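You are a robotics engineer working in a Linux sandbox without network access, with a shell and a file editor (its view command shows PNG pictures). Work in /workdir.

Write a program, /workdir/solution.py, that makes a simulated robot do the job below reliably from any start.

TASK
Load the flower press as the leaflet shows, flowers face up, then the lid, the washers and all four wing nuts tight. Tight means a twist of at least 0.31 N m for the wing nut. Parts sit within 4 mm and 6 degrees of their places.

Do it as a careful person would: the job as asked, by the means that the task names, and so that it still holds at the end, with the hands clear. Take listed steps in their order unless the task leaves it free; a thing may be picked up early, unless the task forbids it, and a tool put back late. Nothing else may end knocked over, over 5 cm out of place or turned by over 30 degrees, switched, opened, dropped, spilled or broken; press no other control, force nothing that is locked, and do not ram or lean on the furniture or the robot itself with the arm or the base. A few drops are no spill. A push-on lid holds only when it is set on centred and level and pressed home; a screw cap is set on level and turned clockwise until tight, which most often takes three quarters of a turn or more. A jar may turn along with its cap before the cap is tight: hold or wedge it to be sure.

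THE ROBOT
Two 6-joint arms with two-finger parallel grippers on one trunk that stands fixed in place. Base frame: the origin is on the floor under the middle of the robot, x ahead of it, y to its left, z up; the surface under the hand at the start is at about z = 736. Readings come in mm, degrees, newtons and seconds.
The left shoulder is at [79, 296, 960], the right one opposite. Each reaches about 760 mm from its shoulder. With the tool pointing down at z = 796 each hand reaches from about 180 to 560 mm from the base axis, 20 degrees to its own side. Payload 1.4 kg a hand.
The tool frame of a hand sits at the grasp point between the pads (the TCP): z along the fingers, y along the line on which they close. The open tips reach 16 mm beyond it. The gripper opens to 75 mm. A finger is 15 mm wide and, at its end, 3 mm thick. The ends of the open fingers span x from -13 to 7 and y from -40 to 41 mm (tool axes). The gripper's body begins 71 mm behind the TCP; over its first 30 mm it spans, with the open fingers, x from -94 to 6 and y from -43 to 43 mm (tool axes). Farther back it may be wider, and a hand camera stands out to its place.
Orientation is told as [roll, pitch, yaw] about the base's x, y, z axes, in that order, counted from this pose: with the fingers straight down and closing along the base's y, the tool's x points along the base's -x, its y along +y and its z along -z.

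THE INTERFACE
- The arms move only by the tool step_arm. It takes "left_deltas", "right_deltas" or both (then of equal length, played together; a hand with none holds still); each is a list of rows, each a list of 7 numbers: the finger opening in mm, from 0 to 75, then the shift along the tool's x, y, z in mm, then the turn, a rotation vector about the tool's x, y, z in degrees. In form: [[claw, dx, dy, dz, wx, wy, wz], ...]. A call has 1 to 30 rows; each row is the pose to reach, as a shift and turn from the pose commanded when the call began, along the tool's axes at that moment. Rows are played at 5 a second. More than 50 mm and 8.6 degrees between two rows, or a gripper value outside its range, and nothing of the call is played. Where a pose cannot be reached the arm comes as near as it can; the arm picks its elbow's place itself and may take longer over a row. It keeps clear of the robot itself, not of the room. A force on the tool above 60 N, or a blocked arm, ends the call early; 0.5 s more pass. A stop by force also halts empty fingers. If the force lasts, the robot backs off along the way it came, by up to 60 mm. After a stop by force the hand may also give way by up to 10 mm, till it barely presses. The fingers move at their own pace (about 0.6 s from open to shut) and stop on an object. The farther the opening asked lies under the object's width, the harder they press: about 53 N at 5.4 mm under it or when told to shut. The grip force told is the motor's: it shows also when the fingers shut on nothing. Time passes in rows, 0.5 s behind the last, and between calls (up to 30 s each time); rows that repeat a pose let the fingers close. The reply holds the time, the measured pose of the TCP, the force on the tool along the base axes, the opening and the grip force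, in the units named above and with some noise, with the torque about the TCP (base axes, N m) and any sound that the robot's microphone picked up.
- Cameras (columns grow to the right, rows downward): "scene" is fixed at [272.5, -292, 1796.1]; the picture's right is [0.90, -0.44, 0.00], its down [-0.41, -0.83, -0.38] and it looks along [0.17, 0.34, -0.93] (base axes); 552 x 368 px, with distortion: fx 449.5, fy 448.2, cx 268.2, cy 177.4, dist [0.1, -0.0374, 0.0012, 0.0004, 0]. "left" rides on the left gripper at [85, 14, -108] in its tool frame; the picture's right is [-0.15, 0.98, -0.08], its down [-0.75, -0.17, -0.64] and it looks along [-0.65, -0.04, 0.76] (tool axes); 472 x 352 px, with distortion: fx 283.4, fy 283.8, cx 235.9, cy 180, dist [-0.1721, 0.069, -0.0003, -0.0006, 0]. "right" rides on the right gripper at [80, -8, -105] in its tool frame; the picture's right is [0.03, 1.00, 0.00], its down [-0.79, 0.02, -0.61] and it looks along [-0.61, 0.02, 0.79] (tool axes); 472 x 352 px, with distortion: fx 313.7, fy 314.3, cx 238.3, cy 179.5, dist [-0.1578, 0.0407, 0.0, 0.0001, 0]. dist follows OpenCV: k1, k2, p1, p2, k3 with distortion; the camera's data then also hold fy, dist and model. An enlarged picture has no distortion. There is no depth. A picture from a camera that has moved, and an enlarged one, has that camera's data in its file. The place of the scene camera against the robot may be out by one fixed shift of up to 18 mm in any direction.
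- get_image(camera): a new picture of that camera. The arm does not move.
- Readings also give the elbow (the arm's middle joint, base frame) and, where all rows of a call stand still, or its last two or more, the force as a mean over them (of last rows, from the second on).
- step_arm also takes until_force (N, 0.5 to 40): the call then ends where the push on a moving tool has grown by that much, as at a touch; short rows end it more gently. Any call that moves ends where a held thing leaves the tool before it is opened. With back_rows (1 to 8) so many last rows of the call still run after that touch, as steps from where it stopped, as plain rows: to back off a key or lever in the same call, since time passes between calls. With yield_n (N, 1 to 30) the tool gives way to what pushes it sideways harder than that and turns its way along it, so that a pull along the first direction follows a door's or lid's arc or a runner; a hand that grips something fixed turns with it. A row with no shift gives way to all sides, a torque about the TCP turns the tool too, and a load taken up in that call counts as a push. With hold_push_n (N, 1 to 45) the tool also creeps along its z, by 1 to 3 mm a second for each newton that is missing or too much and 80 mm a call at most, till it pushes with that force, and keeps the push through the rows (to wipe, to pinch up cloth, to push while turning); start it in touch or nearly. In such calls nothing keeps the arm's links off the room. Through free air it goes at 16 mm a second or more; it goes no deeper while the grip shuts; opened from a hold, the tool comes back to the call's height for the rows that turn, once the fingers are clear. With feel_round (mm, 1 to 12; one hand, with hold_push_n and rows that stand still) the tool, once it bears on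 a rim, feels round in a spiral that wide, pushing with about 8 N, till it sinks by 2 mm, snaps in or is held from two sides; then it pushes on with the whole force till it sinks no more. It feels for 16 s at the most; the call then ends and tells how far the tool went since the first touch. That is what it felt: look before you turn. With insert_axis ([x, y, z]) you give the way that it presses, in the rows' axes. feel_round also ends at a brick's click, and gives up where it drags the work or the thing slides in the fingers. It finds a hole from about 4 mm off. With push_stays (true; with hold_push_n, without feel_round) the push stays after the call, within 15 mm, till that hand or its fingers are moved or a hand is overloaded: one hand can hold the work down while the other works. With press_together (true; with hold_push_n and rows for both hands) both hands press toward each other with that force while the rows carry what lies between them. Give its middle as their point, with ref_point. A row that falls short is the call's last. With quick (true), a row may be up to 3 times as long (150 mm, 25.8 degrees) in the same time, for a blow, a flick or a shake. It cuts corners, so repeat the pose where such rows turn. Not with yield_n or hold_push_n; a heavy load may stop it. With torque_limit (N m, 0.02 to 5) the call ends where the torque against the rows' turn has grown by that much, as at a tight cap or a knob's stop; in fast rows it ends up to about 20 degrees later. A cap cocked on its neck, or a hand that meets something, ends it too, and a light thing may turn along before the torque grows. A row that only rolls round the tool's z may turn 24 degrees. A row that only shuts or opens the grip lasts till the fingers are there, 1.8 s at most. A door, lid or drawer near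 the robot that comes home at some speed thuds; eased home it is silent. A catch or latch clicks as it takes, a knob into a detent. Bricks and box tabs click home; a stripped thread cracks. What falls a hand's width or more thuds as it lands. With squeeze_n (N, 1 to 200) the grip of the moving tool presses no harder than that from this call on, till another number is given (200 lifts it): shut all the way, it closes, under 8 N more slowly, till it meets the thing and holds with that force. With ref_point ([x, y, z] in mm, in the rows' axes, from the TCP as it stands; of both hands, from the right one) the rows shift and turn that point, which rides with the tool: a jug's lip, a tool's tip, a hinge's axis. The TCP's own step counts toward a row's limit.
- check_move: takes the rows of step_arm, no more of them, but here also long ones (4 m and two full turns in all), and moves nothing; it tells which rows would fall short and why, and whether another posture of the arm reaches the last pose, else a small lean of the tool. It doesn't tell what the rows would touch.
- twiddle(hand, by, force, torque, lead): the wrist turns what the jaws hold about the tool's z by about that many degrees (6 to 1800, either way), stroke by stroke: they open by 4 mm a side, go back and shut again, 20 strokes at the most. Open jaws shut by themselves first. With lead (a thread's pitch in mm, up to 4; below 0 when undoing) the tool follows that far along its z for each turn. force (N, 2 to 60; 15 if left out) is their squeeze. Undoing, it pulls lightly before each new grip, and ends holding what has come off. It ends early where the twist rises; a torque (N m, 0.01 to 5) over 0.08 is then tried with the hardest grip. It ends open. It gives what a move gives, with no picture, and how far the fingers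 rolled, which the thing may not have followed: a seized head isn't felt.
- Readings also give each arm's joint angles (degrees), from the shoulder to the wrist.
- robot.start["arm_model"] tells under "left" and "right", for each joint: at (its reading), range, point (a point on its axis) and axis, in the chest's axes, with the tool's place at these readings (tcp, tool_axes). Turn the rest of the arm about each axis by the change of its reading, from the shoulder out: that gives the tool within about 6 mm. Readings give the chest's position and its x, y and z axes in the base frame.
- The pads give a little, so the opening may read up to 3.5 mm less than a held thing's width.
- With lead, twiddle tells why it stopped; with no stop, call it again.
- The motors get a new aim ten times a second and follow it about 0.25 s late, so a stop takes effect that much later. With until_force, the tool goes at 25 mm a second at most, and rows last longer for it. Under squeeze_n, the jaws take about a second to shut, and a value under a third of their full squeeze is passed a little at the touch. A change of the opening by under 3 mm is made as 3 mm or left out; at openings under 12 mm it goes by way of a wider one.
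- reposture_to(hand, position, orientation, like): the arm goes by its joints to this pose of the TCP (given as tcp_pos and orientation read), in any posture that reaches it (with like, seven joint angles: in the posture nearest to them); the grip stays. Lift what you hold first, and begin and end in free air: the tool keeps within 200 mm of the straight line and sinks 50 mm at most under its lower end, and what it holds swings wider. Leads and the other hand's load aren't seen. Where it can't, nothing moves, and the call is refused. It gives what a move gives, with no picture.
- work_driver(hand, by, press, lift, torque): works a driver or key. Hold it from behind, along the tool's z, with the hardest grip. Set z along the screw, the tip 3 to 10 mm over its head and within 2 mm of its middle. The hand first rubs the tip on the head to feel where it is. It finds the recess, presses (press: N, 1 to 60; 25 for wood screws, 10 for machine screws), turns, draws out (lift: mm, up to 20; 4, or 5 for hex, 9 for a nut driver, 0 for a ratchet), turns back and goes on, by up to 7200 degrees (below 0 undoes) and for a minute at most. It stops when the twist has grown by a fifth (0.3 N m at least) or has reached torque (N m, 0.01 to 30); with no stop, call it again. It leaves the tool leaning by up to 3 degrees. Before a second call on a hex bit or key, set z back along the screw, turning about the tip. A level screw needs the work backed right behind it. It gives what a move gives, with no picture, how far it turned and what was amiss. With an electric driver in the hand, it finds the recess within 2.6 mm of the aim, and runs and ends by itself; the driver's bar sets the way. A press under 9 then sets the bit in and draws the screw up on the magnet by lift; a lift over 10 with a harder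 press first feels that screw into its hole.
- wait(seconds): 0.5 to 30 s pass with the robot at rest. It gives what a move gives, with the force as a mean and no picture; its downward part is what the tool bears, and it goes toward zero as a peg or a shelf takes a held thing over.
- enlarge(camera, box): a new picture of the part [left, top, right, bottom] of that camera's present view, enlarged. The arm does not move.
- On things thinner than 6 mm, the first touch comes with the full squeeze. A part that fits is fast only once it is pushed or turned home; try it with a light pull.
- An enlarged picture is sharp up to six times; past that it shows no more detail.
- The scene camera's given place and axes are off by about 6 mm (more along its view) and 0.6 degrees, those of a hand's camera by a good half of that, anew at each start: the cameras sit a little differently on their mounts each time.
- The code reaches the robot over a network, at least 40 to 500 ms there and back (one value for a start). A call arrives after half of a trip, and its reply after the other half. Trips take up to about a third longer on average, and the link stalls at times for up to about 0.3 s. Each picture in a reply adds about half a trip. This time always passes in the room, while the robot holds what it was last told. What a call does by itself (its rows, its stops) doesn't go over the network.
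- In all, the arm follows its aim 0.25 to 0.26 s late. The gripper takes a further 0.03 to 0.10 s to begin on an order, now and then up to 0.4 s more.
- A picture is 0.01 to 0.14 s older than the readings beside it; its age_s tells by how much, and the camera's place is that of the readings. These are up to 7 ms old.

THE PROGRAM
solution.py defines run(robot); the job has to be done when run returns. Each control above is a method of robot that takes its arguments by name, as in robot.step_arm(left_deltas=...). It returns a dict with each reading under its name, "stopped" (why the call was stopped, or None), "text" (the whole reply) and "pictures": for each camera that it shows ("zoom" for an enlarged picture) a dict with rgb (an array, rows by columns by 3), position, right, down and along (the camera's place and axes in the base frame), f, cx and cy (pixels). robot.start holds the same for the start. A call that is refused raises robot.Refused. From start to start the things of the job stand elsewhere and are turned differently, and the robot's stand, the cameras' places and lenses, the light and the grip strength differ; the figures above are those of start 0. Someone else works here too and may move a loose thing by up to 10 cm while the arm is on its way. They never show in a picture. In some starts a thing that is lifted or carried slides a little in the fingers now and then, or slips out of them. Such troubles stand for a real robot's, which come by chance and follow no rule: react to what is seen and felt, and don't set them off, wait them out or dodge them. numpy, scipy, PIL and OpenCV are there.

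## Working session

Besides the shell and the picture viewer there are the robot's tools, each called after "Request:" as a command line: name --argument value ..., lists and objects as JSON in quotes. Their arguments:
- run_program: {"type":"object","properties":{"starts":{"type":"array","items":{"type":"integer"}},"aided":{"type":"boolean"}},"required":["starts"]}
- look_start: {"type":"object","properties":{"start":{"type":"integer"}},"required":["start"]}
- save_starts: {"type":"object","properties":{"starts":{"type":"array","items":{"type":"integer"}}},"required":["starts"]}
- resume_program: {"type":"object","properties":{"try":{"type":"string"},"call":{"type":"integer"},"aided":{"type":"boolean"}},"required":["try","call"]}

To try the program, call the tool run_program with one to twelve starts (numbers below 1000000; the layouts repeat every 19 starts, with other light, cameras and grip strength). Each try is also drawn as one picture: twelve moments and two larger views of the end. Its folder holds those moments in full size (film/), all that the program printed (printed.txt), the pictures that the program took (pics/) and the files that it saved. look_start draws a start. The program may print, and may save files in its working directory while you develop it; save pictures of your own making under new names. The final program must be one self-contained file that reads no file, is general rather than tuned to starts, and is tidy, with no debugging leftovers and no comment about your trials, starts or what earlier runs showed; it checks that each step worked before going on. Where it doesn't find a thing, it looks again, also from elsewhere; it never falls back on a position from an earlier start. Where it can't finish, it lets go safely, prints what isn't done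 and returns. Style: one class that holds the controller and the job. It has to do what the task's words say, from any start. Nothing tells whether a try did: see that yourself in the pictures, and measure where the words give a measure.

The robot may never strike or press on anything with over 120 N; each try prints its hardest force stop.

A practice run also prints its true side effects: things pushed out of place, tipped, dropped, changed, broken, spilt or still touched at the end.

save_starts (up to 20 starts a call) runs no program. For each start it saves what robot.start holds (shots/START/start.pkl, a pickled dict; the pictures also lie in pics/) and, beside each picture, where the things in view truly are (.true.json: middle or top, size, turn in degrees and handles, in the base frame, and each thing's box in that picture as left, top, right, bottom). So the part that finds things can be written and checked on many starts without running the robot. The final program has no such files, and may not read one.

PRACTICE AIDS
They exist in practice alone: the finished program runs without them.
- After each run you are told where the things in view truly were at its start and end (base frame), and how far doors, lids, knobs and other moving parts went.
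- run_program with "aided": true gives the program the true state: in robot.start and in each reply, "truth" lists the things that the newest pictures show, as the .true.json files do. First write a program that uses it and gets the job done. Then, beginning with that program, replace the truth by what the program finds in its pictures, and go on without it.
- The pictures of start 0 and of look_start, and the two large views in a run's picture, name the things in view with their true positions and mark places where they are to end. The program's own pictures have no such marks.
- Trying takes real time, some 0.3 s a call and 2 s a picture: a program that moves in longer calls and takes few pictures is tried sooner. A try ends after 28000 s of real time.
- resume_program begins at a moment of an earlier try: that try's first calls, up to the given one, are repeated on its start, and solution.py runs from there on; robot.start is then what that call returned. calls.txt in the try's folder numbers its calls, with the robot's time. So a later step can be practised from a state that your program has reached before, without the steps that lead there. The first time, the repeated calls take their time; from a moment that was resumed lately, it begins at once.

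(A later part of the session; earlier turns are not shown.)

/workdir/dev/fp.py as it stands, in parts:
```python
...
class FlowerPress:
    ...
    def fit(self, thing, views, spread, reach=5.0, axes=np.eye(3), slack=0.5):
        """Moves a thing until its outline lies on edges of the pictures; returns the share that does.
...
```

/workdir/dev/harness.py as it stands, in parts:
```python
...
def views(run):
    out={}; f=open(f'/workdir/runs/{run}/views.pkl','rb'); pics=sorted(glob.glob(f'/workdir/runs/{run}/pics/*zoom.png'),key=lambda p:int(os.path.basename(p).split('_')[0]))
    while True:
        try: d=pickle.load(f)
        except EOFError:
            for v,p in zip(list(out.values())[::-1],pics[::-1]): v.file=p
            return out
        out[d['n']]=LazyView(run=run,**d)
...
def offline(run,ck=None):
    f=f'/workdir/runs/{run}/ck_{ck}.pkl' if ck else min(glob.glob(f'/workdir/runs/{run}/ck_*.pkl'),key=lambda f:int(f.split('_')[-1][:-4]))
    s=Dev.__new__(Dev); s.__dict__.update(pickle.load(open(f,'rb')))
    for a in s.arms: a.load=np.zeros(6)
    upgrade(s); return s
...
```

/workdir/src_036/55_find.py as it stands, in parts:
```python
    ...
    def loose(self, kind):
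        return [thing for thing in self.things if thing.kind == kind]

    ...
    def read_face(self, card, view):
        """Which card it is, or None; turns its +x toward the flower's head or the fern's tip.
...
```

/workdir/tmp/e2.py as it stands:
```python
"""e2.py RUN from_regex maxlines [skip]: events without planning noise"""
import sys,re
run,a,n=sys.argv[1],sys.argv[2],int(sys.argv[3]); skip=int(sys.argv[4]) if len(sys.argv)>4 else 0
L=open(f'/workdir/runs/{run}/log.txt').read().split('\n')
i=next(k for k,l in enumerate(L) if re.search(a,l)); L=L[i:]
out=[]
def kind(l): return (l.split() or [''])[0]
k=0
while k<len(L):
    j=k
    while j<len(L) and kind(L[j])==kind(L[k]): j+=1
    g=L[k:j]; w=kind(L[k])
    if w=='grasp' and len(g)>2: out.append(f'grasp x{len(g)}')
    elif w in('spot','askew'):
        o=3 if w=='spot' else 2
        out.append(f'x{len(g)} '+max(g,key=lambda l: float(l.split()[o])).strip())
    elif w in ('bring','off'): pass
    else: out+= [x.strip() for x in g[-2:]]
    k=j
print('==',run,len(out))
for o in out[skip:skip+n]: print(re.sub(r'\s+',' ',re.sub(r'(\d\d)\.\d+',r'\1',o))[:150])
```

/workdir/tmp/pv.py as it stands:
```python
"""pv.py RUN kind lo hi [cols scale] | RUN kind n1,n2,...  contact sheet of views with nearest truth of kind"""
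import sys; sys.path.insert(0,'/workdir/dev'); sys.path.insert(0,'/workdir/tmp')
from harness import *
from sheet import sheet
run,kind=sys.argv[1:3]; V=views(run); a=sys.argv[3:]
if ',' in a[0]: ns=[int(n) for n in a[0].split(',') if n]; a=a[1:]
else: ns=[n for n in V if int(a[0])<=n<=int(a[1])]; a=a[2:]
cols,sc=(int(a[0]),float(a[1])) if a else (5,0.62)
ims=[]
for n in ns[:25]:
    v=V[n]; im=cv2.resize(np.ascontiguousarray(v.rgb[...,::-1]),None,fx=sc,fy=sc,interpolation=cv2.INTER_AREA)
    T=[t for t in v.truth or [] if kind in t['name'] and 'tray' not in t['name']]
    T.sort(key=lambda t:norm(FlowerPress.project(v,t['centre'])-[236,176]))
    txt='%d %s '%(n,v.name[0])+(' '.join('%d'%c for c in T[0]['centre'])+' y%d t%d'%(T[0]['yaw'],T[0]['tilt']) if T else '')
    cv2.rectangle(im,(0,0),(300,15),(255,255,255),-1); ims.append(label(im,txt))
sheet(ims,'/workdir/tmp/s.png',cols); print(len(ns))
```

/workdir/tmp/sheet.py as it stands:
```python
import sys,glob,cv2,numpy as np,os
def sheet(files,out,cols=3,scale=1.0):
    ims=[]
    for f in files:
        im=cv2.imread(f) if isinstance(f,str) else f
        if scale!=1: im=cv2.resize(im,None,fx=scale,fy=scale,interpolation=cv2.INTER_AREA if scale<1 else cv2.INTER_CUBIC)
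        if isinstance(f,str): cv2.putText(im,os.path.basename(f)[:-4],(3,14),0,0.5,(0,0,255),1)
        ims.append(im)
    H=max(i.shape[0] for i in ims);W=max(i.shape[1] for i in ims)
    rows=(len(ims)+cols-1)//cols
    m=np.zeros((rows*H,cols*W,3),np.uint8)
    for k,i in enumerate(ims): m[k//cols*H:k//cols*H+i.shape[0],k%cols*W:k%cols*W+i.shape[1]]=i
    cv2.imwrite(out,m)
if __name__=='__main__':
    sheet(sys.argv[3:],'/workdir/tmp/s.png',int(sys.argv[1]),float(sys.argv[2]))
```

```bash
cd /workdir; cat src/30_camera.py src/50_fit.py
```

```text
    # ------------------------------------------------------------------ pictures

    @staticmethod
    def camera_pose(picture):
        axes = np.array([picture["right"], picture["down"], picture["along"]]).T
        return pose(rot(rotvec(axes)), picture["position"])

    def look(self, arm=None, points=None):
        """An undistorted picture from a hand or the scene camera, enlarged to frame the points."""
        name = arm.name if arm else "scene"
        lens = self.lenses[name]
        tool = self.hand(arm) if arm else None
        frame = tool @ arm.mount if arm else self.scene_pose
        size = np.array(lens["rgb"].shape[1::-1])
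        low, high = np.zeros(2), size
        if points is not None:
            seen = apply(inverse(frame), points)
            flat = np.clip(seen[:, :2] / np.maximum(seen[:, 2:], 10), -1.1, 1.1)
            square = (flat ** 2).sum(1, keepdims=True)
            pixels = flat * (1 + lens["dist"][0] * square + lens["dist"][1] * square ** 2) * lens["f"]
            pixels = np.clip(pixels + [lens["cx"], lens["cy"]], 0, size)
            span = size * np.clip((np.ptp(pixels, axis=0) / size).max(), 1 / 6, 1)
            low = np.clip((pixels.min(0) + pixels.max(0) - span) / 2, 0, size - span)
            high = low + span
        box = [int(round(edge)) for edge in (*low, *high)]
        picture = self.call("enlarge", camera=name, box=box)["pictures"]["zoom"]
        return Record(rgb=np.asarray(picture["rgb"]), f=picture["f"], frame=frame, tool=tool, name=name,
                      centre=np.array([picture["cx"], picture["cy"]]),
                      angles=self.link_angles(arm) if arm else None, opening=self.opening(arm) if arm else None)

    @staticmethod
    def around(place, radius):
        """Points that span a ball."""
        return np.asarray(place, float) + radius * np.vstack([np.eye(3), -np.eye(3)])

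    @staticmethod
    def project(view, points):
        seen = (np.asarray(points, float) - view.frame[:3, 3]) @ view.frame[:3, :3]
        return seen[..., :2] / np.maximum(seen[..., 2:], 1.0) * view.f + view.centre

    @staticmethod
    def rays(view, pixels):
        flat = (np.asarray(pixels, float) - view.centre) / view.f
        return flat @ view.frame[:3, :2].T + view.frame[:3, 2]

    def lift(self, view, pixels, height):
        """The points at a height that these pixels show."""
        rays = self.rays(view, pixels)
        return view.frame[:3, 3] + rays * (height - view.frame[2, 3]) / rays[..., 2:]

    @staticmethod
    def rectify(view, plane, shape, pitch, image=None):
        """The picture as it lies on a plane: rows along the plane's x, columns along its y."""
        seen = inverse(view.frame) @ plane
        lens = np.array([[view.f, 0, view.centre[0]], [0, view.f, view.centre[1]], [0, 0, 1]])
        warp = lens @ np.c_[seen[:3, 1] * pitch, seen[:3, 0] * pitch, seen[:3, 3]]
        flat = cv2.warpPerspective(view.rgb if image is None else image, warp, tuple(shape[::-1]),
                                   flags=cv2.INTER_LINEAR | cv2.WARP_INVERSE_MAP)
        rows, columns = np.ogrid[:shape[0], :shape[1]]
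        flat[warp[2, 0] * columns + warp[2, 1] * rows + warp[2, 2] <= 0] = 0
        return flat

    def tone(self, view):
        """Redness and blueness against the bare table, and the logarithm of the brightness."""
        if not hasattr(view, "tone"):
            red, green, blue = np.log(view.rgb.astype(np.float32) + 10).transpose(2, 0, 1)
            view.tone = np.dstack([red - green, blue - green, (red + green + blue) / 3])
        return view.tone - self.table_tone.get(view.name, 0)

    def peer(self, arm, place, distance, yaw=None, slant=0):
        """Puts a hand's camera so far from a place, as steeply above it as the arm allows."""
        spot = apply(arm.mount, distance * unit(np.array([0, -0.25, 1])))
        hinge = unit(np.cross(place - arm.shoulder, UP))
        choices = []
        for tilt, turn in product((*range(slant, 75, 6), -slant), range(-180, 180, 15)):
            tool = pose(rot(hinge * tilt), place) @ self.aimed([0, 0, 0], turn, -24, point=spot)
            q, room = self.solve(arm, tool)
            points = apply(tool, self.hand_points(75))
            if room > 4 and points[:, 2].min() > self.table + 100 and np.abs(points[:, 1]).max() < 600:
                wrong_way = 0 if yaw is None else abs(wrap(turn - yaw, 180))
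                cost = abs(tilt) + wrong_way + 25 * (tilt < 0) + 50 * ((tool @ arm.mount)[0, 3] < self.TRUNK_FRONT)
                choices.append((cost + 0.04 * np.abs(q - arm.q).sum() - 0.3 * min(room, 20), tool))
        return bool(choices) and self.travel(arm, min(choices, key=lambda choice: choice[0])[1], claw=75)
    # ------------------------------------------------------------------ fitting shapes to pictures

    @staticmethod
    def sample(image, pixels):
        """The image's values at these pixels."""
        pixels = np.asarray(pixels, float)
        return np.stack([ndimage.map_coordinates(layer, [pixels[..., 1], pixels[..., 0]], order=1, mode="nearest")
                         for layer in np.atleast_3d(image).transpose(2, 0, 1)], -1)

    def outline(self, thing, view, alone=False):
        """Points on the visible outlines of a thing's parts, and their outward normals in the picture."""
        points, normals = [], []
        for part in thing.parts:
            corners = apply(thing.frame, part.points * thing.scale)
            pixels = self.project(view, corners)
            ring = cv2.convexHull(pixels.astype(np.float32), returnPoints=False).ravel()
            ring = np.r_[ring, ring[0]]
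            sides = np.diff(pixels[ring], axis=0)
            along = np.r_[0, np.cumsum(norm(sides))]
            count = int(np.clip(along[-1] / 5, 14, 500))
            marks = (np.arange(count) + 0.5) * along[-1] / count
            points.append(np.stack([np.interp(marks, along, axis) for axis in corners[ring].T], 1))
            normals.append(unit(sides[np.searchsorted(along, marks) - 1]) @ [[0, -1], [1, 0]])
        points, normals = np.vstack(points), np.vstack(normals)
        seen = self.in_sight(view, points) & ~self.hides(thing, view.frame[:3, 3], points, -0.05)
        for other in [] if alone else self.others(thing):
            if other.kind != "tray" and norm((other.frame - thing.frame)[:3, 3]) < 220:
                seen &= ~self.hides(other, view.frame[:3, 3], points, -0.7)
        return points[seen], normals[seen]

    def edges_near(self, thing, view, reach):
        """For each outline point: how it moves with the thing, and the offsets and strengths of nearby edges."""
        points, normals = self.outline(thing, view)
        pixels = self.project(view, points)
        zoom = view.f / ((points - view.frame[:3, 3]) @ view.frame[:3, 2])
        step = max(0.6, reach * np.median(zoom) / 16) if len(zoom) else 1.0
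        steps = np.arange(-19, 20) * step
        image = blur(view.rgb.astype(np.float32) + 10, max(0.8, 0.7 * step))
        lines = pixels[:, None] + normals[:, None] * steps[:, None]
        sideways = normals[:, None, ::-1] * [1, -1]
        colours = sum(self.sample(image, lines + sideways * aside) for aside in (-2, 0, 2)) / 3
        rise = (colours[:, 4:] - colours[:, :-4]) / ndimage.maximum_filter1d(colours, 11, axis=1)[:, 2:-2]
        change = norm(rise @ [[1.2, 0, 0.13], [-1.2, -1.2, 0.13], [0, 1.2, 0.13]])
        before, here, after = change[:, :-2], change[:, 1:-1], change[:, 2:]
        rest = np.clip((after - before) / (2 * np.abs(2 * here - before - after) + 1e-9), -0.5, 0.5)
        strength = here * ((here > before) & (here >= after))
        flat = (pixels - view.centre) / view.f
        across = np.c_[normals, -(normals * flat).sum(1)] @ view.frame[:3, :3].T
        lever = points - thing.frame[:3, 3]
        slope = np.c_[across, np.radians(np.cross(lever, across)), (lever * across).sum(1), normals]
        return slope, (steps[3:-3] + rest * step) / zoom[:, None], strength, 1 / zoom

    def fit(self, thing, views, spread, reach=5.0, axes=np.eye(3), slack=0.5):
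        """Moves a thing until its outline lies on edges of the pictures; returns the share that does.

        The spread tells how far it may be off: shift and turn in the given axes and, if given, scale.
        The slack tells how far the pictures may disagree with each other.
        """
        spread = np.r_[spread, [0] * (7 - len(spread)), [slack * (len(views) > 1)] * 2 * len(views)] + 1e-5
        prior = np.diag(spread ** -2)
        prior[:6, :6] = np.kron(np.eye(2), axes[:3, :3]) @ prior[:6, :6] @ np.kron(np.eye(2), axes[:3, :3].T)
        frame, scale, change, support = thing.frame, thing.scale, np.zeros(len(spread)), 0.0
        for reach in (reach, reach / 2.5, min(reach / 5, 1.0)):
            slopes, offsets, strength, pixel = zip(*(self.edges_near(thing, view, reach) for view in views))
            own = sparse.block_diag([part[:, 7:] for part in slopes]).toarray()
            slope = np.c_[np.vstack(slopes)[:, :7], own]
            offsets, strength, pixel = np.vstack(offsets), np.vstack(strength), np.concatenate(pixel)[:, None]
            if len(slope) < 12:
                return 0.0
            offsets = offsets + (slope[:, :7] @ change[:7])[:, None]
            clear = strength ** 2 / (strength ** 2 + 0.025 ** 2)
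            merit = clear * (strength / (strength.max(1, keepdims=True) + 1e-9)) ** 0.7
            for width in reach * np.geomspace(0.5, 0.15, 10):
                width = np.maximum(width, np.maximum(0.8 * pixel, 0.2))
                miss = offsets - (slope @ change)[:, None]
                near = np.exp(-0.5 * (miss / width) ** 2)
                share = merit * near
                share /= share.sum(1, keepdims=True) + 0.15
                trust = min(1.0, 60 / len(slope)) / np.minimum(width[:, 0], 1.0) ** 2
                normal = slope.T * (share.sum(1) * trust) @ slope + prior
                change += np.linalg.solve(normal, slope.T @ ((share * miss).sum(1) * trust) - prior @ change)
            thing.frame, thing.scale = nudged(frame, change), scale * (1 + change[6])
            support = (clear * near ** 0.25).max(1).mean()
            self.last = (slope, miss, share, near, clear)  # DEV
        return support

    def best_fit(self, thing, starts, *how, enough=0.72):
        """Fits a thing from one pose after another until it fits well enough; the first is favoured."""
        found = []
        for thing.frame in starts:
            support = self.fit(thing, *how)
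            found.append((support - 0.05 * bool(found), support, thing.frame))
            if found[-1][0] > enough:
                break
        _, support, thing.frame = max(found, key=lambda entry: entry[0])
        self.tries = len(found)  # DEV
        return support

    @staticmethod
    def nearby(thing):
        """A thing's pose, and poses a little to each side of it."""
        return [shifted(thing.frame, (x, y, 0)) for x, y in ((0, 0), (2.5, 0), (-2.5, 0), (0, 2.5), (0, -2.5))]

    def overhead(self, views, middle, half, pitch, screen=None):
        """One picture of the level plane through a place, from the views without the hand and a screening thing."""
        corner = np.asarray(middle, float) - np.r_[np.broadcast_to(half, 2), 0]
        shape = (2 * np.broadcast_to(half, 2) / pitch).astype(int)
        tone, weight = np.zeros((*shape, 3), np.float32), np.zeros(shape, np.float32)
        for view in views:
            free = np.ones(view.rgb.shape[:2], np.uint8)
            for thing in filter(None, (self.hand_at(view.tool, view.opening), screen)):
                for part in thing.parts:
                    pixels = self.project(view, apply(thing.frame, part.points * thing.scale))
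                    cv2.fillConvexPoly(free, cv2.convexHull(pixels.astype(np.int32)), 0)
            free = cv2.erode(free, disc(view.f / 100), borderValue=1) * np.pad(free[1:-1, 1:-1], 1)
            inside = np.minimum(cv2.distanceTransform(free, cv2.DIST_L2, 3), 60) / 60
            smooth = blur(self.tone(view), max(0.3, 0.4 * pitch * view.f / norm(view.frame[:3, 3] - middle)))
            share = self.rectify(view, pose(None, corner), shape, pitch, inside) ** 3
            tone += self.rectify(view, pose(None, corner), shape, pitch, smooth) * share[..., None]
            weight += share
        eye = views[0].frame[:3, 3] if len(views) == 1 else middle + 5000 * UP
        return Record(rgb=tone, tone=tone / (weight[..., None] + 1e-20), known=weight > 1e-5, name=None, tool=None,
                      frame=pose(np.array([[0, 1, 0], [1, 0, 0], [0, 0, -1]]), eye),
                      f=(eye[2] - corner[2]) / pitch, centre=(eye - corner)[1::-1] / pitch)

    def press_bulk(self):
        """The room that the press takes up, once it is known."""
        if not self.press:
            return None
        height = self.press.parts[1].points[:, 2].max()
        return Record(parts=[block(163, 99, 0, height)], frame=self.press.frame, scale=self.scale)

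    def scan(self, thing, views, stances, half, count=4):
        """Likely poses of a thing within a distance of its last, best first.

        Its outline is slid over the edges in the views, in each of the given poses.
        """
        extent = norm(self.corners(thing)).max()
        pitch = np.clip(max(extent / 40, np.max(half) / 500), 0.5, 2.0)
        level = apply(stances[0], thing.parts[1].points.mean(0))[2]
        low = thing is not self.press and max(frame[2, 3] for frame in stances) < self.table + 17
        top = self.overhead(views, np.r_[thing.frame[:2, 3], level], np.add(half, 1.5 * extent), pitch,
                            low and self.press_bulk())
        image = blur(top.tone * np.float32([1, 1, 0.3]), 0.8)
        rise = cv2.Sobel(image, cv2.CV_32F, 1, 0) + 1j * cv2.Sobel(image, cv2.CV_32F, 0, 1)
        power = (np.abs(rise) ** 2).sum(2)
        field = (rise ** 2).sum(2) / (cv2.dilate(power, disc(2)) + 0.1 ** 2)
        field *= ndimage.binary_erosion(top.known, iterations=3)
        size = int(1.5 * extent / pitch)
        last, found = thing.frame, []
        for thing.frame in stances:
            points, normals = self.outline(thing, top, alone=True)
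            anchor = self.project(top, np.r_[thing.frame[:2, 3], level])
            cells = np.clip((self.project(top, points) - anchor).round().astype(int) + size, 0, 2 * size)
            kernel = np.zeros((2 * size + 1,) * 2, np.complex64)
            np.add.at(kernel, tuple(cells.T[::-1]), (normals @ [1, 1j]) ** 2 / len(points))
            score = cv2.filter2D(field.real, -1, kernel.real) + cv2.filter2D(field.imag, -1, kernel.imag)
            for row, column in np.argwhere((score == cv2.dilate(score, np.ones((9, 9)))) & (score > 0.12)):
                place = self.lift(top, [column, row], level)
                if (np.abs(place[:2] - last[:2, 3]) < half).all():
                    found.append((score[row, column], pose(thing.frame, np.r_[place[:2], thing.frame[2, 3]])))
        best = []
        for score, thing.frame in sorted(found, key=lambda pair: -pair[0]):
            if len(best) < count and not self.clashes(thing):
                if all(self.apart(thing, thing.frame, other) > 0.2 * extent for _, other in best):
                    best.append((score, thing.frame))
        thing.frame = last
        return best

    def apart(self, thing, first, second):
        """How far a thing's ends are from each other in two poses, a half turn not counted."""
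        reach = np.abs(self.corners(thing)).max(0) * [thing.kind != "washer", 0, 1]
        ends = np.array([reach, [0, 0, 0], reach * [-1, 1, 1]])
        return min(norm(apply(first, ends) - apply(second, order)).max() for order in (ends, ends[::-1]))
```

```bash
cd /workdir; cat > tmp/i1.py <<'E'
import sys,re,time,io,contextlib; sys.path.insert(0,'/workdir/dev'); sys.path.insert(0,'/workdir/tmp')
from harness import *
for run,ck,ns in (('036_start39',286,(289,291,293,296)),('036_start50',262,range(263,275))):
    V=views(run); s=offline(run,ck); c=[c for c in s.loose('card') if c.face_down][0]; print(run,c.face,s.papers)
    f=c.frame
    for n in ns:
        if n in V:
            c.frame=f; sup=s.fit(c,[V[n]],[2,2,.3,0,0,4]); print(n,'%.2f'%sup,s.read_face(c,V[n]),np.array(s.dbg))
E
python3 tmp/i1.py; python3 tmp/pv.py 036_start39 blotter 289,291,293 3 0.8
```

```text
036_start39 daisy {'pansy': array([-0.01, -0.21], dtype=float32), 'spacer': array([0.17, 0.04], dtype=float32), 'daisy': array([0.18, 0.31], dtype=float32), 'fern': array([-0.04,  0.12], dtype=float32)}
289 0.96 None [ 0.28 -0.11  0.02  9.49  1.  ]
291 0.95 daisy [ 0.25 -0.11  0.01  0.79  1.  ]
293 0.92 daisy [ 0.25 -0.12  0.01  3.59  1.  ]
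296 0.95 None [ 0.47 -0.11  0.02  8.49 -1.  ]
036_start50 daisy {'spacer': array([ 0.16, -0.16], dtype=float32), 'fern': array([-0.03,  0.03], dtype=float32), 'pansy': array([-0.02, -0.36], dtype=float32), 'daisy': array([0.23, 0.18], dtype=float32)}
265 0.98 None [0.28 0.03 0.03 8.71 1.  ]
267 0.98 daisy [ 0.18  0.    0.01  0.96 -1.  ]
269 0.93 daisy [ 0.2   0.01  0.02  3.76 -1.  ]
272 0.98 None [0.28 0.03 0.03 8.47 1.  ]
274 0.98 daisy [ 0.18  0.    0.01  1.05 -1.  ]
3
```

View /workdir/tmp/s.png

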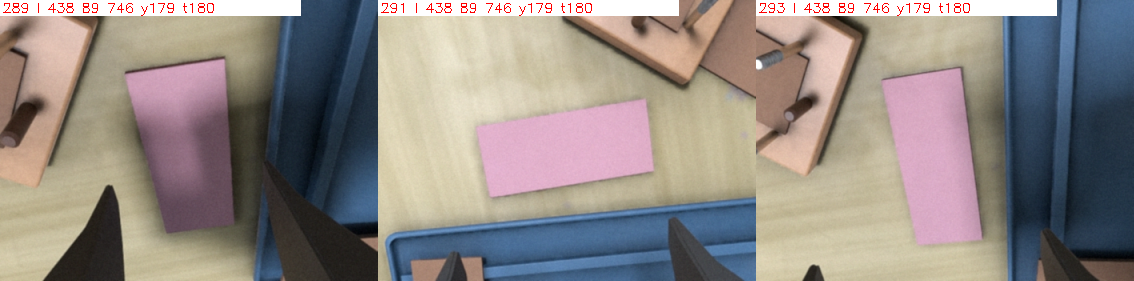

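```bash
cd /workdir; python3 tmp/e2.py 036_start40 "FAULT \('card', 0" 28; python3 tmp/e2.py 036_start43 "FAULT \('card', 1" 36; python3 tmp/e2.py 036_start47 "FAULT \('card', 3" 40
```

```text
== 036_start40 104
FAULT ('card', 0, 1, 0, 25, 5)
x7 spot card 0.58 0.61 [352 -5.1 760] -115 0
x12 askew 0.60 0.93 [345 -0.42 779] -115 52
grasp card [345 -0.42 779] None
x12 spot card 0.39 0.56 [373 -2.92 760] -124 0
x12 askew 0.55 0.90 [346 0.3 778] -115 51
grasp card [346 0.3 778] None
x8 spot card 0.58 0.59 [352 -5.26 760] -115 0
x12 askew 0.59 0.92 [346 -0.61 778] -115 52
grasp card [354 8.63 760] ('left', [(0, 0, 1), 0, -13, 5, 0], 68, '4.4')
draw 8.7 [6.74 9.93 0. ] (-90, 180)
x12 spot card 0.42 0.52 [381 -4.12 760] -86 0
x12 askew 0.46 0.91 [373 1.1 778] -86 51
grasp card [373 1.07 778] None
x12 spot card 0.33 0.51 [381 -2.69 760] -86 0
x12 askew 0.53 0.93 [373 1.16 778] -86 51
grasp x17
draw 2.4 [-40. 0. 0.] (-90, 180)
x12 spot card 0.34 0.52 [334 23 760] -124 0
x12 askew 0.50 0.91 [375 1.31 778] -83 52
grasp card [375 1.29 778] None
x12 spot card 0.35 0.52 [384 5.6 760] -83 0
x12 askew 0.55 0.92 [376 1.47 778] -83 52
grasp x16
draw 2.1 [-37 -13 0. ] (-90, 180)
x12 spot card 0.29 0.50 [385 11 760] -81 0
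x12 askew 0.49 0.80 [378 1.9 778] -81 53
x12 spot card 0.22 0.69 [610 -83 753 ] 166 0
== 036_start43 109
FAULT ('card', 1, 1, 33, 29, -24)
x2 spot card 0.40 0.69 [310 68 763 ] 38 0
x12 askew 0.64 0.93 [307 69 754] -142 22
grasp card [307 69 754] None
x1 spot card 0.47 0.62 [306 69 745] 38 0
x12 askew 0.69 0.95 [307 70 754] 38 23
grasp card [307 70 754] None
x1 spot card 0.47 0.62 [306 69 745] 38 0
x12 askew 0.69 0.95 [307 70 754] 38 22
grasp x12
draw 12 [-6.95 39 0. ] (59, 180)
x1 spot card 0.73 0.96 [308 80 745] 41 0
grasp card [308 80 745] None
x1 spot card 0.67 0.96 [308 80 745] 41 0
grasp x9
draw 9.0 [37 13 0. ] (29, 180)
x1 spot card 0.62 0.96 [330 89 745] 41 0
grasp card [330 89 745] None
x1 spot card 0.64 0.96 [330 89 745] 41 0
grasp x11
draw 6.5 [40. 0. 0.] (-0.0, 180)
x2 spot card 0.68 0.96 [348 92 745] 39 0
grasp card [349 91 748] ('left', [(0, 0, -0.4), 180, -13, 20, 0], 68, '23')
x7 spot card 0.61 0.90 [350 92 748] 39 0
grasp card [350 92 748] ('left', [(0, 0, -2), 180, -13, 20, 0], 68, '22')
x7 spot card 0.60 0.91 [350 93 748 ] 39 0
grasp card [350 93 748 ] ('left', [(0, 0, -2), 180, -13, 20, 0], 68, '25')
x7 spot card 0.59 0.90 [350 92 748] 39 0
grasp x13
draw 5.7 [30 25 0. ] (-0.0, 180)
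x1 spot card 0.64 0.91 [363 102 748] 39 0
grasp card [363 102 748] ('left', [(0, 0, -2), 0, -13, 5, 0], 68, '4.8')
x4 spot card 0.62 0.91 [360 101 747] 39 0
settled [ 0.4 -1.33 -17 0.41 -1.07 0.33] [ 30 34 107 37 92 68]
settled [ 0.6 -1.19 -17 0.4 -1.09 0.26] [ 30 34 107 37 92 68]
x1 spot card 0.61 0.91 [362 102 748] 39 0
== 036_start47 124
FAULT ('card', 3, 1, 1, 50, -7)
x1 spot card 0.47 0.96 [253 74 746] -128 0
grasp card [253 74 746] None
x1 spot card 0.81 0.96 [251 74 746] -128 0
grasp card [251 74 746] None
x1 spot card 0.81 0.96 [250 74 746] -128 0
grasp x14
draw 18 [20. 34 0. ] (-59, 180)
x1 spot card 0.77 0.96 [272 103 746] -128 0
grasp card [272 103 746] None
x1 spot card 0.82 0.96 [272 102 746] -128 0
grasp x13
draw 16 [ 6.95 39 0. ] (-59, 180)
x1 spot card 0.68 0.96 [279 119 746] -130 0
grasp card [279 119 746] None
x1 spot card 0.65 0.96 [278 120 746] -130 0
grasp x13
draw 14 [20. 34 0. ] (-59, 180)
x2 spot card 0.77 0.96 [292. 131 746] -133 0
grasp card [293 133 749 ] None
x1 spot card 0.67 0.87 [293 133 749] -133 0
grasp card [293 133 749] None
x1 spot card 0.64 0.87 [292 133 749] -133 0
grasp x14
draw 12 [20. 34 0. ] (-59, 180)
x1 spot card 0.71 0.89 [299 139 749] -135 0
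grasp card [299 139 749] None
x1 spot card 0.70 0.88 [299 141 749 ] -135 0
grasp x13
draw 17 [-30 -25 0. ] (-59, 180)
x1 spot card 0.75 0.89 [283 126 749] -135 0
grasp card [283 126 749] ('right', [(0, 0, -2), 180, -13, 5, 0], 68, '5.8')
x7 spot card 0.69 0.91 [282 127 748] -135 0
x12 askew 0.72 0.95 [281 127 746] 45 0
grasp card [283 128 749] ('right', [(0, 0, -0.4), 180, -13, 5, 0], 68, '6.4')
x7 spot card 0.69 0.90 [282 127 748] -135 0
grasp card [292. 131 746] None
x1 spot card 0.62 0.73 [283 130 752] -135 0
x12 askew 0.61 0.95 [282 128 746] 45 2
grasp x18
```

```bash
cd /workdir; python3 tmp/e2.py 036_start46 "FAULT \('card', 1" 30; python3 tmp/e2.py 036_start44 "FAULT \('card', 2" 22; python3 tmp/e2.py 036_start51 "FAULT \('card', 0" 8;  python3 tmp/e2.py 036_start51 "grasp card \[377" 14; python3 tmp/e2.py 036_start48 "CK fern" 30; cd runs; ls 036_start40/film; python3 - <<'E'
import cv2,glob,numpy as np
ims=[]
for k in (40,46,44,51,48,43):
    f=sorted(glob.glob(f'036_start{k}/film/*'))[-1]; im=cv2.imread(f); print(f,im.shape)
    ims.append(cv2.resize(im,(600,400)))
cv2.imwrite('/workdir/tmp/s.png',np.vstack([np.hstack(ims[:3]),np.hstack(ims[3:])]))
E
```

```text
== 036_start46 106
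FAULT ('card', 1, 1, -51, 5, 15)
x12 spot card 0.30 0.70 [343 -9.17 771] -126 0
x12 askew 0.54 0.93 [321 -53 787] 77 44
grasp card [321 -53 787] None
x12 spot card 0.37 0.57 [317 -42 771] -103 0
x12 askew 0.42 0.93 [320 -52 787] 77 44
grasp card [320 -52 787] None
x12 spot card 0.37 0.57 [317 -43 771] -104 0
x12 askew 0.41 0.93 [321 -52 787 ] 77 44
grasp x14
draw 0.9 [ 37 -13 0. ] (29, 180)
x12 spot card 0.33 0.50 [323 -83 767] -96 0
x12 askew 0.46 0.92 [330 -64 787] 85 44
grasp card [330 -64 787] None
x12 spot card 0.35 0.57 [324 -68 771] -95 0
x12 askew 0.52 0.92 [330 -63 787] 85 44
grasp x12
draw 200 None False
x12 spot card 0.41 0.56 [325 -61 771] -96 0
x12 askew 0.42 0.91 [330 -64 787] 85 44
grasp card [330 -64 787] None
x12 spot card 0.42 0.57 [326 -59 771] -96 0
x12 askew 0.42 0.92 [331 -64 787] 84 44
grasp x12
draw 200 None False
x12 spot card 0.41 0.58 [325 -60 771] -95 0
x12 askew 0.53 0.92 [330 -64 787] 85 44
x12 spot card 0.45 0.53 [309 223 761 ] 93 0
x12 askew 0.43 0.59 [308 222 755. ] 93 5
x12 spot card 0.36 0.56 [427 228 761] 94 0
== 036_start44 105
FAULT ('card', 2, 1, 0, 3, 2)
support 0.73
sits True [ 1.2 1.62 -0.7 0.64 -3.72 -0.25]
support 0.79
sits False [-0.08 -0.24 -0.65 1.3 3. -0.47]
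support 0.83
sits False [-0.56 -0.68 -1.5 1.6 1.94 -0.08]
x10 spot card 0.49 0.82 [344 -9.52 771] 55 0
x12 askew 0.52 0.83 [343 -10 769 ] -125 3
grasp card [350 -16 771] ('left', [(0, 0, 1), 180, -13, 5, 0], 68, '7.1')
x13 spot card 0.46 0.79 [344 -8.93 771 ] 55 0
x12 askew 0.48 0.86 [344 -9.16 768] -125 2
x12 spot card 0.51 0.62 [300 206 758] 88 0
x12 askew 0.53 0.67 [300 207 754] 89 4
x12 spot card 0.41 0.71 [ 589 -276 758 ] 91 0
x12 askew 0.35 0.61 [ 600 -278 772] 91 54
x12 spot card 0.39 0.59 [303 376 758] 88 0
x12 askew 0.38 0.59 [307 384 772] -90 25
x12 spot card 0.41 0.68 [ 581 -164 758] 91 0
x12 askew 0.36 0.66 [ 594 -161 774] 91 47
x12 spot card 0.28 0.63 [337 279 758 ] -2 0
x12 askew 0.50 0.74 [338 293 775] 178 5
== 036_start51 85
FAULT ('card', 0, 1, 60, 10, 10)
x12 spot card 0.38 0.63 [380 87 741] 72 0
x12 askew 0.54 0.92 [376 94 769] -116 32
grasp card [451 263 754] ('left', [(0, 0, -4.5), 0, -13, 5, 0], 68, '1.1')
x1 spot card 0.69 0.92 [446 263 755] 85 0
settled [ 0.35 0.03 0.59 0.24 -0.48 0.02] [ 4.43 40 100 39 97 90]
settled [-0.08 0.07 -0.18 0.26 -0.34 -0. ] [ 4.51 40 100 39 97 90]
seized 45 [-0. 0.02 0.18 -0.26 0.38 -0.08]
== 036_start48 109
CK fern 808 t=1736 real=2284
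grasp card [334 105 747] None
x11 spot card 0.35 0.41 [353 133 747. ] 175 0
x12 askew 0.45 0.64 [306 76 745] 34 0
x1 spot card 0.58 0.71 [294 69 752 ] 34 0
x12 askew 0.59 0.95 [297 69 745] 34 1
grasp card [294 69 752 ] ('right', [(0, 0, -0.4), 0, -13, 5, 0], 68, '7.8')
x5 spot card 0.61 0.71 [295 69 752 ] 34 0
x12 askew 0.62 0.94 [297 70 745] -146 1
grasp card [295 69 752 ] ('right', [(0, 0, -2), 0, -13, 5, -3], 68, '8.9')
x5 spot card 0.58 0.74 [297. 71 752] 34 0
x12 askew 0.63 0.94 [297 70 745] -146 1
grasp card [297. 71 752] ('right', [(0, 0, -0.4), 0, -13, 5, 0], 68, '10')
x6 spot card 0.58 0.74 [296 71 752] 34 0
x12 askew 0.64 0.94 [296 69 745] -146 1
grasp x15
draw 16 [-20. -34 0. ] (59, 180)
x1 spot card 0.59 0.76 [293 66 752] 34 0
x12 askew 0.67 0.94 [295 67 745] -146 1
grasp card [293 66 752] ('right', [(0, 0, -2), 0, -13, 5, -3], 68, '12')
x5 spot card 0.57 0.74 [295 69 753. ] 34 0
x12 askew 0.60 0.94 [295 67 745] -146 1
grasp card [295 69 753. ] ('right', [(0, 0, -0.4), 0, -13, 5, 0], 68, '13')
x1 spot card 0.50 0.58 [290 65 753] 34 0
settled [ 0.09 -0.02 0.09 -0.04 -0.66 -0.09] [55 48 84 40 87 24]
settled [ 0.18 -0.24 0.08 0.17 -0.13 -0.1 ] [55 48 84 40 88 24]
seized 0.0 [-5.21 -3.84 -0.1 -0.17 0.13 0.02]
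x1 spot card 0.60 0.73 [293 67 752] 34 0
x12 askew 0.62 0.95 [295 67 745] -146 1
grasp card [297 39 749] None
00_0s.png
01_37s.png
02_80s.png
03_106s.png
04_156s.png
05_225s.png
06_320s.png
07_443s.png
08_615s.png
09_747s.png
10_879s.png
11_1027s.png
036_start40/film/11_1027s.png (400, 640, 3)
036_start46/film/11_969s.png (400, 640, 3)
036_start44/film/11_1081s.png (400, 640, 3)
036_start51/film/11_818s.png (400, 640, 3)
036_start48/film/11_2661s.png (400, 640, 3)
036_start43/film/11_1072s.png (400, 640, 3)Traceback (most recent call last):
  File "/workdir/tmp/e2.py", line 5, in <module>
    i=next(k for k,l in enumerate(L) if re.search(a,l)); L=L[i:]
StopIteration
```

View /workdir/tmp/s.png

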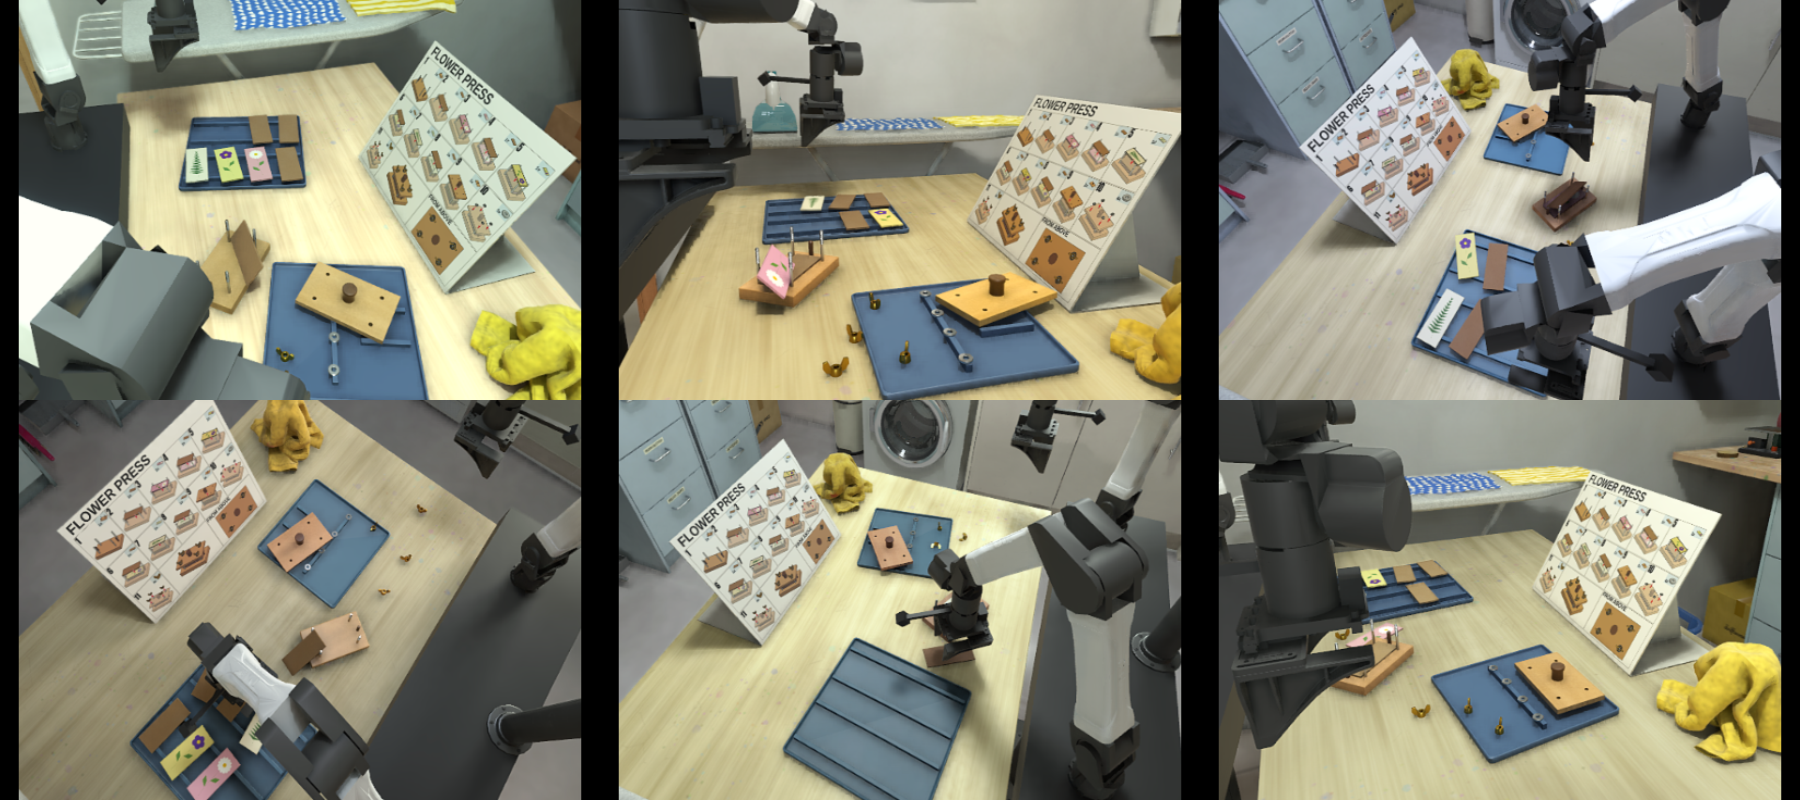

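```bash
cd /workdir; cat src/35_shapes.py; python3 - <<'E'
import sys; sys.path.insert(0,'/workdir/dev')
from harness import *
for r,a in (('036_start40',271),('036_start44',337),('036_start46',183)):
    V=views(r); print([n for n in V if a<n<a+70])
E
```

```text
    # ------------------------------------------------------------------ shapes

    # The kit at a scale of one; each origin is in the middle of the underside.
    STUDS = np.array([[1, 1], [-1, -1], [1, -1], [-1, 1]]) * [52.1, 29.05]
    BOARD, CARD, LID, WASHER, STUD_TOP, DOWEL_TOP = 19.25, 4.0, 8.75, 3.0, 74.0, 46.2
    THREAD = [(3, 50.5), (3, 72.3), (2, STUD_TOP)]
    WING = [(5.5, 2), (12, 4), (16, 10), (15.6, 17), (10.5, 18), (5.5, 8.3)]
    NUT_RESTS = [(0, 0), (96, 0), (96, -20), (96, 20), (118, 0)]
    ASKEW = [*product((11, 27), range(0, 180, 45)), (50, 0)]
    TRAY_FLOOR, TRAY_TOP, WASHER_RAIL = 3.5, 13.5, -11.0

    def make_thing(self, kind, frame, face=None):
        if kind == "base":
            parts = [solid([(0, 0, 0), *block(159.1, 95.4, 2, self.BOARD).points]),
                     block(159.1, 95.4, self.BOARD, self.BOARD + 0.02)]
            parts += [post(x, y, *profile) for x, y in self.STUDS
                      for profile in ([(2.66, self.BOARD), (2.66, 50.5)], self.THREAD)]
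            parts += [post(x, 0, (3.75, self.BOARD), (3.75, 45.2), (3, self.DOWEL_TOP)) for x in (-65.3, 65.3)]
        elif kind == "stud":
            parts = [post(0, 0, *self.THREAD), post(0, 0, (2, self.STUD_TOP), (2, self.STUD_TOP + 0.02))]
        elif kind == "card":
            parts = [block(120, 50, 0, self.CARD), block(120, 50, self.CARD, self.CARD + 0.02)]
        elif kind == "lid":
            parts = [block(160, 96, 0, self.LID), block(160, 96, self.LID, self.LID + 0.02),
                     post(0, 0, (11, self.LID), (11, 26.5)), post(0, 0, (11, 26.5), (12.9, 28.5), (12.9, 32.6), (12.4, 33.4))]
            parts += [post(x, y, (3.55, self.LID + 0.02), (3.55, self.LID + 0.04)) for x, y in self.STUDS]
        elif kind == "washer":
            parts = [post(0, 0, (8.5, 0), (9.1, 0.5), (9.1, 2.2), (8.5, self.WASHER))]
            parts += [post(0, 0, (r, self.WASHER), (r, self.WASHER + 0.02)) for r in (4, 8.5)]
        else:
            parts = [post(0, 0, (7.4, 0), (6.1, 9)), post(0, 0, (3.85, 9), (3.85, 9.02))]
            parts += [solid((side * r, y, z) for r, z in self.WING for y in (-1.5, 1.5)) for side in (-1, 1)]
        return Record(kind=kind, face=face, parts=parts, frame=frame, scale=self.scale, rests=[(0, 0)], tried=[],
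                      askew=False, face_down=False, tight=False, stop=None)

    def make_tray(self, frame, length, width):
        parts = [block(length, width, 0, self.TRAY_FLOOR)]
        for side in (-1, 1):
            parts.append(block(5, width, 0, self.TRAY_TOP, x=side * (length / 2 - 2.5)))
            parts.append(block(length, 5, 0, self.TRAY_TOP, y=side * (width / 2 - 2.5)))
        if frame[1, 3] < 50:
            parts += [block(0.38 * length, 8, 0, self.TRAY_TOP, x=0.3 * length, y=y) for y in (-29, 29)]
            parts.append(block(8, 0.82 * width, 0, self.TRAY_TOP, x=self.WASHER_RAIL))
        return Record(kind="tray", face=None, parts=parts, frame=frame, scale=1.0, tried=[], askew=False)

    def hand_at(self, tool, claw):
        return Record(parts=self.hand_parts(round(claw)), frame=tool, scale=1.0)

    @staticmethod
    @cache
    def hand_parts(claw):
        """The fingers and the gripper's body, in the tool's axes."""
        levels = [(13.8, -5, 3), (-10, -29, 5.5), (-66, -86, 27)]
        fingers = [solid((x, side * (claw / 2 + y), z) for z, back, thick in pair for x in (back, 7.3) for y in (0, thick))
                   for side in (-1, 1) for pair in zip(levels, levels[1:])]
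        return fingers + [block(100, 100, -101, -64, x=-44), block(60, 86, -180, -110, x=-103)]

    @staticmethod
    @cache
    def hand_edges(claw):
        z = np.r_[16, 16, 16:-45:-3]
        back = np.r_[3, -1, np.interp(z[2:], [-45, -30, 4, 16], [-70, -51, -21, -5.5])]
        thick = np.interp(z, [-66, -10, 14], [27, 5.5, 3])
        side = [np.c_[x + 0 * z, claw / 2 + out * thick, z] for x in (7.3, back) for out in (0, 1)]
        body = [(x, y, z) for x, z in ((-133, -110), (-100, -68), (6, -66), (72, -88), (105, -110))
                for y in (0, 14, 28, 43)]
        side = np.vstack(side + body + [(6, claw / 2 + 27, -66), (-86, claw / 2 + 27, -66)])
        return np.vstack([side, side * [1, -1, 1]])

    def hand_points(self, claw, held=None):
        """Points on the outside of the hand and of what it holds, in the tool's axes."""
        points = self.hand_edges(round(claw))
        return np.vstack([points, apply(held.grip, self.corners(held))]) if held else points

    @staticmethod
    def corners(thing):
        return np.vstack([part.points for part in thing.parts]) * thing.scale

    @staticmethod
    def hides(thing, eye, points, margin):
        """Which points the thing, grown by a margin, hides from the eye."""
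        local = apply(inverse(thing.frame), np.vstack([eye, points])) / thing.scale
        hidden = np.zeros(len(points), bool)
        for part in thing.parts:
            outside = local @ part.planes[:, :3].T + part.planes[:, 3] - margin
            fall = outside[0] - outside[1:] + 1e-9
            enters = np.where(fall > 0, outside[0] / fall, 0).max(1)
            leaves = np.where(fall < 0, outside[0] / fall, 1).min(1)
            hidden |= np.maximum(enters, 0) < np.minimum(leaves, 1)
        return hidden

    def in_sight(self, view, points):
        """Which points lie in the picture and clear of the hand."""
        pixels = self.project(view, points)
        seen = ((pixels > 3) & (pixels < np.array(view.rgb.shape[1::-1]) - 4)).all(1)
        if view.tool is not None:
            seen &= ~self.hides(self.hand_at(view.tool, view.opening), view.frame[:3, 3], points, 1.0)
        return seen

    @staticmethod
    def outside(thing, places):
        """How far places lie outside a thing's footprint; below zero within."""
        half = np.abs(np.vstack([part.points for part in thing.parts])[:, :2]).max(0) * thing.scale
        local = (np.asarray(places, float)[..., :2] - thing.frame[:2, 3]) @ spin(bearing(thing.frame[:, 0]))[:2, :2]
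        beyond = np.abs(local) - half
        return norm(np.maximum(beyond, 0)) + np.minimum(beyond.max(-1), 0)

    def middle(self, thing):
        corners = self.corners(thing)
        return apply(thing.frame, (corners.min(0) + corners.max(0)) / 2)

    @staticmethod
    def distance(thing, points):
        """About how near the nearest of the points comes to a thing; below zero within."""
        local = apply(inverse(thing.frame), points) / thing.scale
        return min((local @ part.planes[:, :3].T + part.planes[:, 3]).max(1).min() for part in thing.parts)

    def others(self, thing):
        """All known things but this one; what is fitted to the press goes where the press goes."""
        for part in self.fitted:
            if part is not thing:
                part.frame = self.press.frame @ part.seat
        fitted = [part for part in self.fitted if part.kind != "lid"]
        return [other for other in self.things + fitted if other is not thing]
[275, 277, 279, 283, 285, 294, 296, 299, 301, 304, 306, 311, 313, 315, 317, 322, 324, 326, 328, 334, 336, 339]
[340, 342, 344, 348, 350, 352, 355, 357, 365, 366, 368, 369, 371, 372, 374, 376, 380, 383, 385, 388, 390, 392, 394, 396, 398, 401, 403, 405]
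[186, 188, 190, 193, 195, 203, 205, 208, 210, 212, 214, 219, 221, 223, 225, 227, 229, 231, 233, 235, 237, 240, 242, 244, 246, 248, 250]
```

```bash
cd /workdir; python3 tmp/pv.py 036_start40 spacer 294,296,311,313 4 0.85; cp tmp/s.png tmp/a.png;  python3 tmp/pv.py 036_start44 spacer 366,369,374,376 4 0.85; cp tmp/s.png tmp/b.png; python3 tmp/pv.py 036_start46 daisy 203,205,219,221 4 0.85; python3 -c "
import cv2,numpy as np
cv2.imwrite('tmp/s.png',np.vstack([cv2.imread('tmp/%s.png'%k) for k in 'abs']))"
```

```text
4
4
4
```

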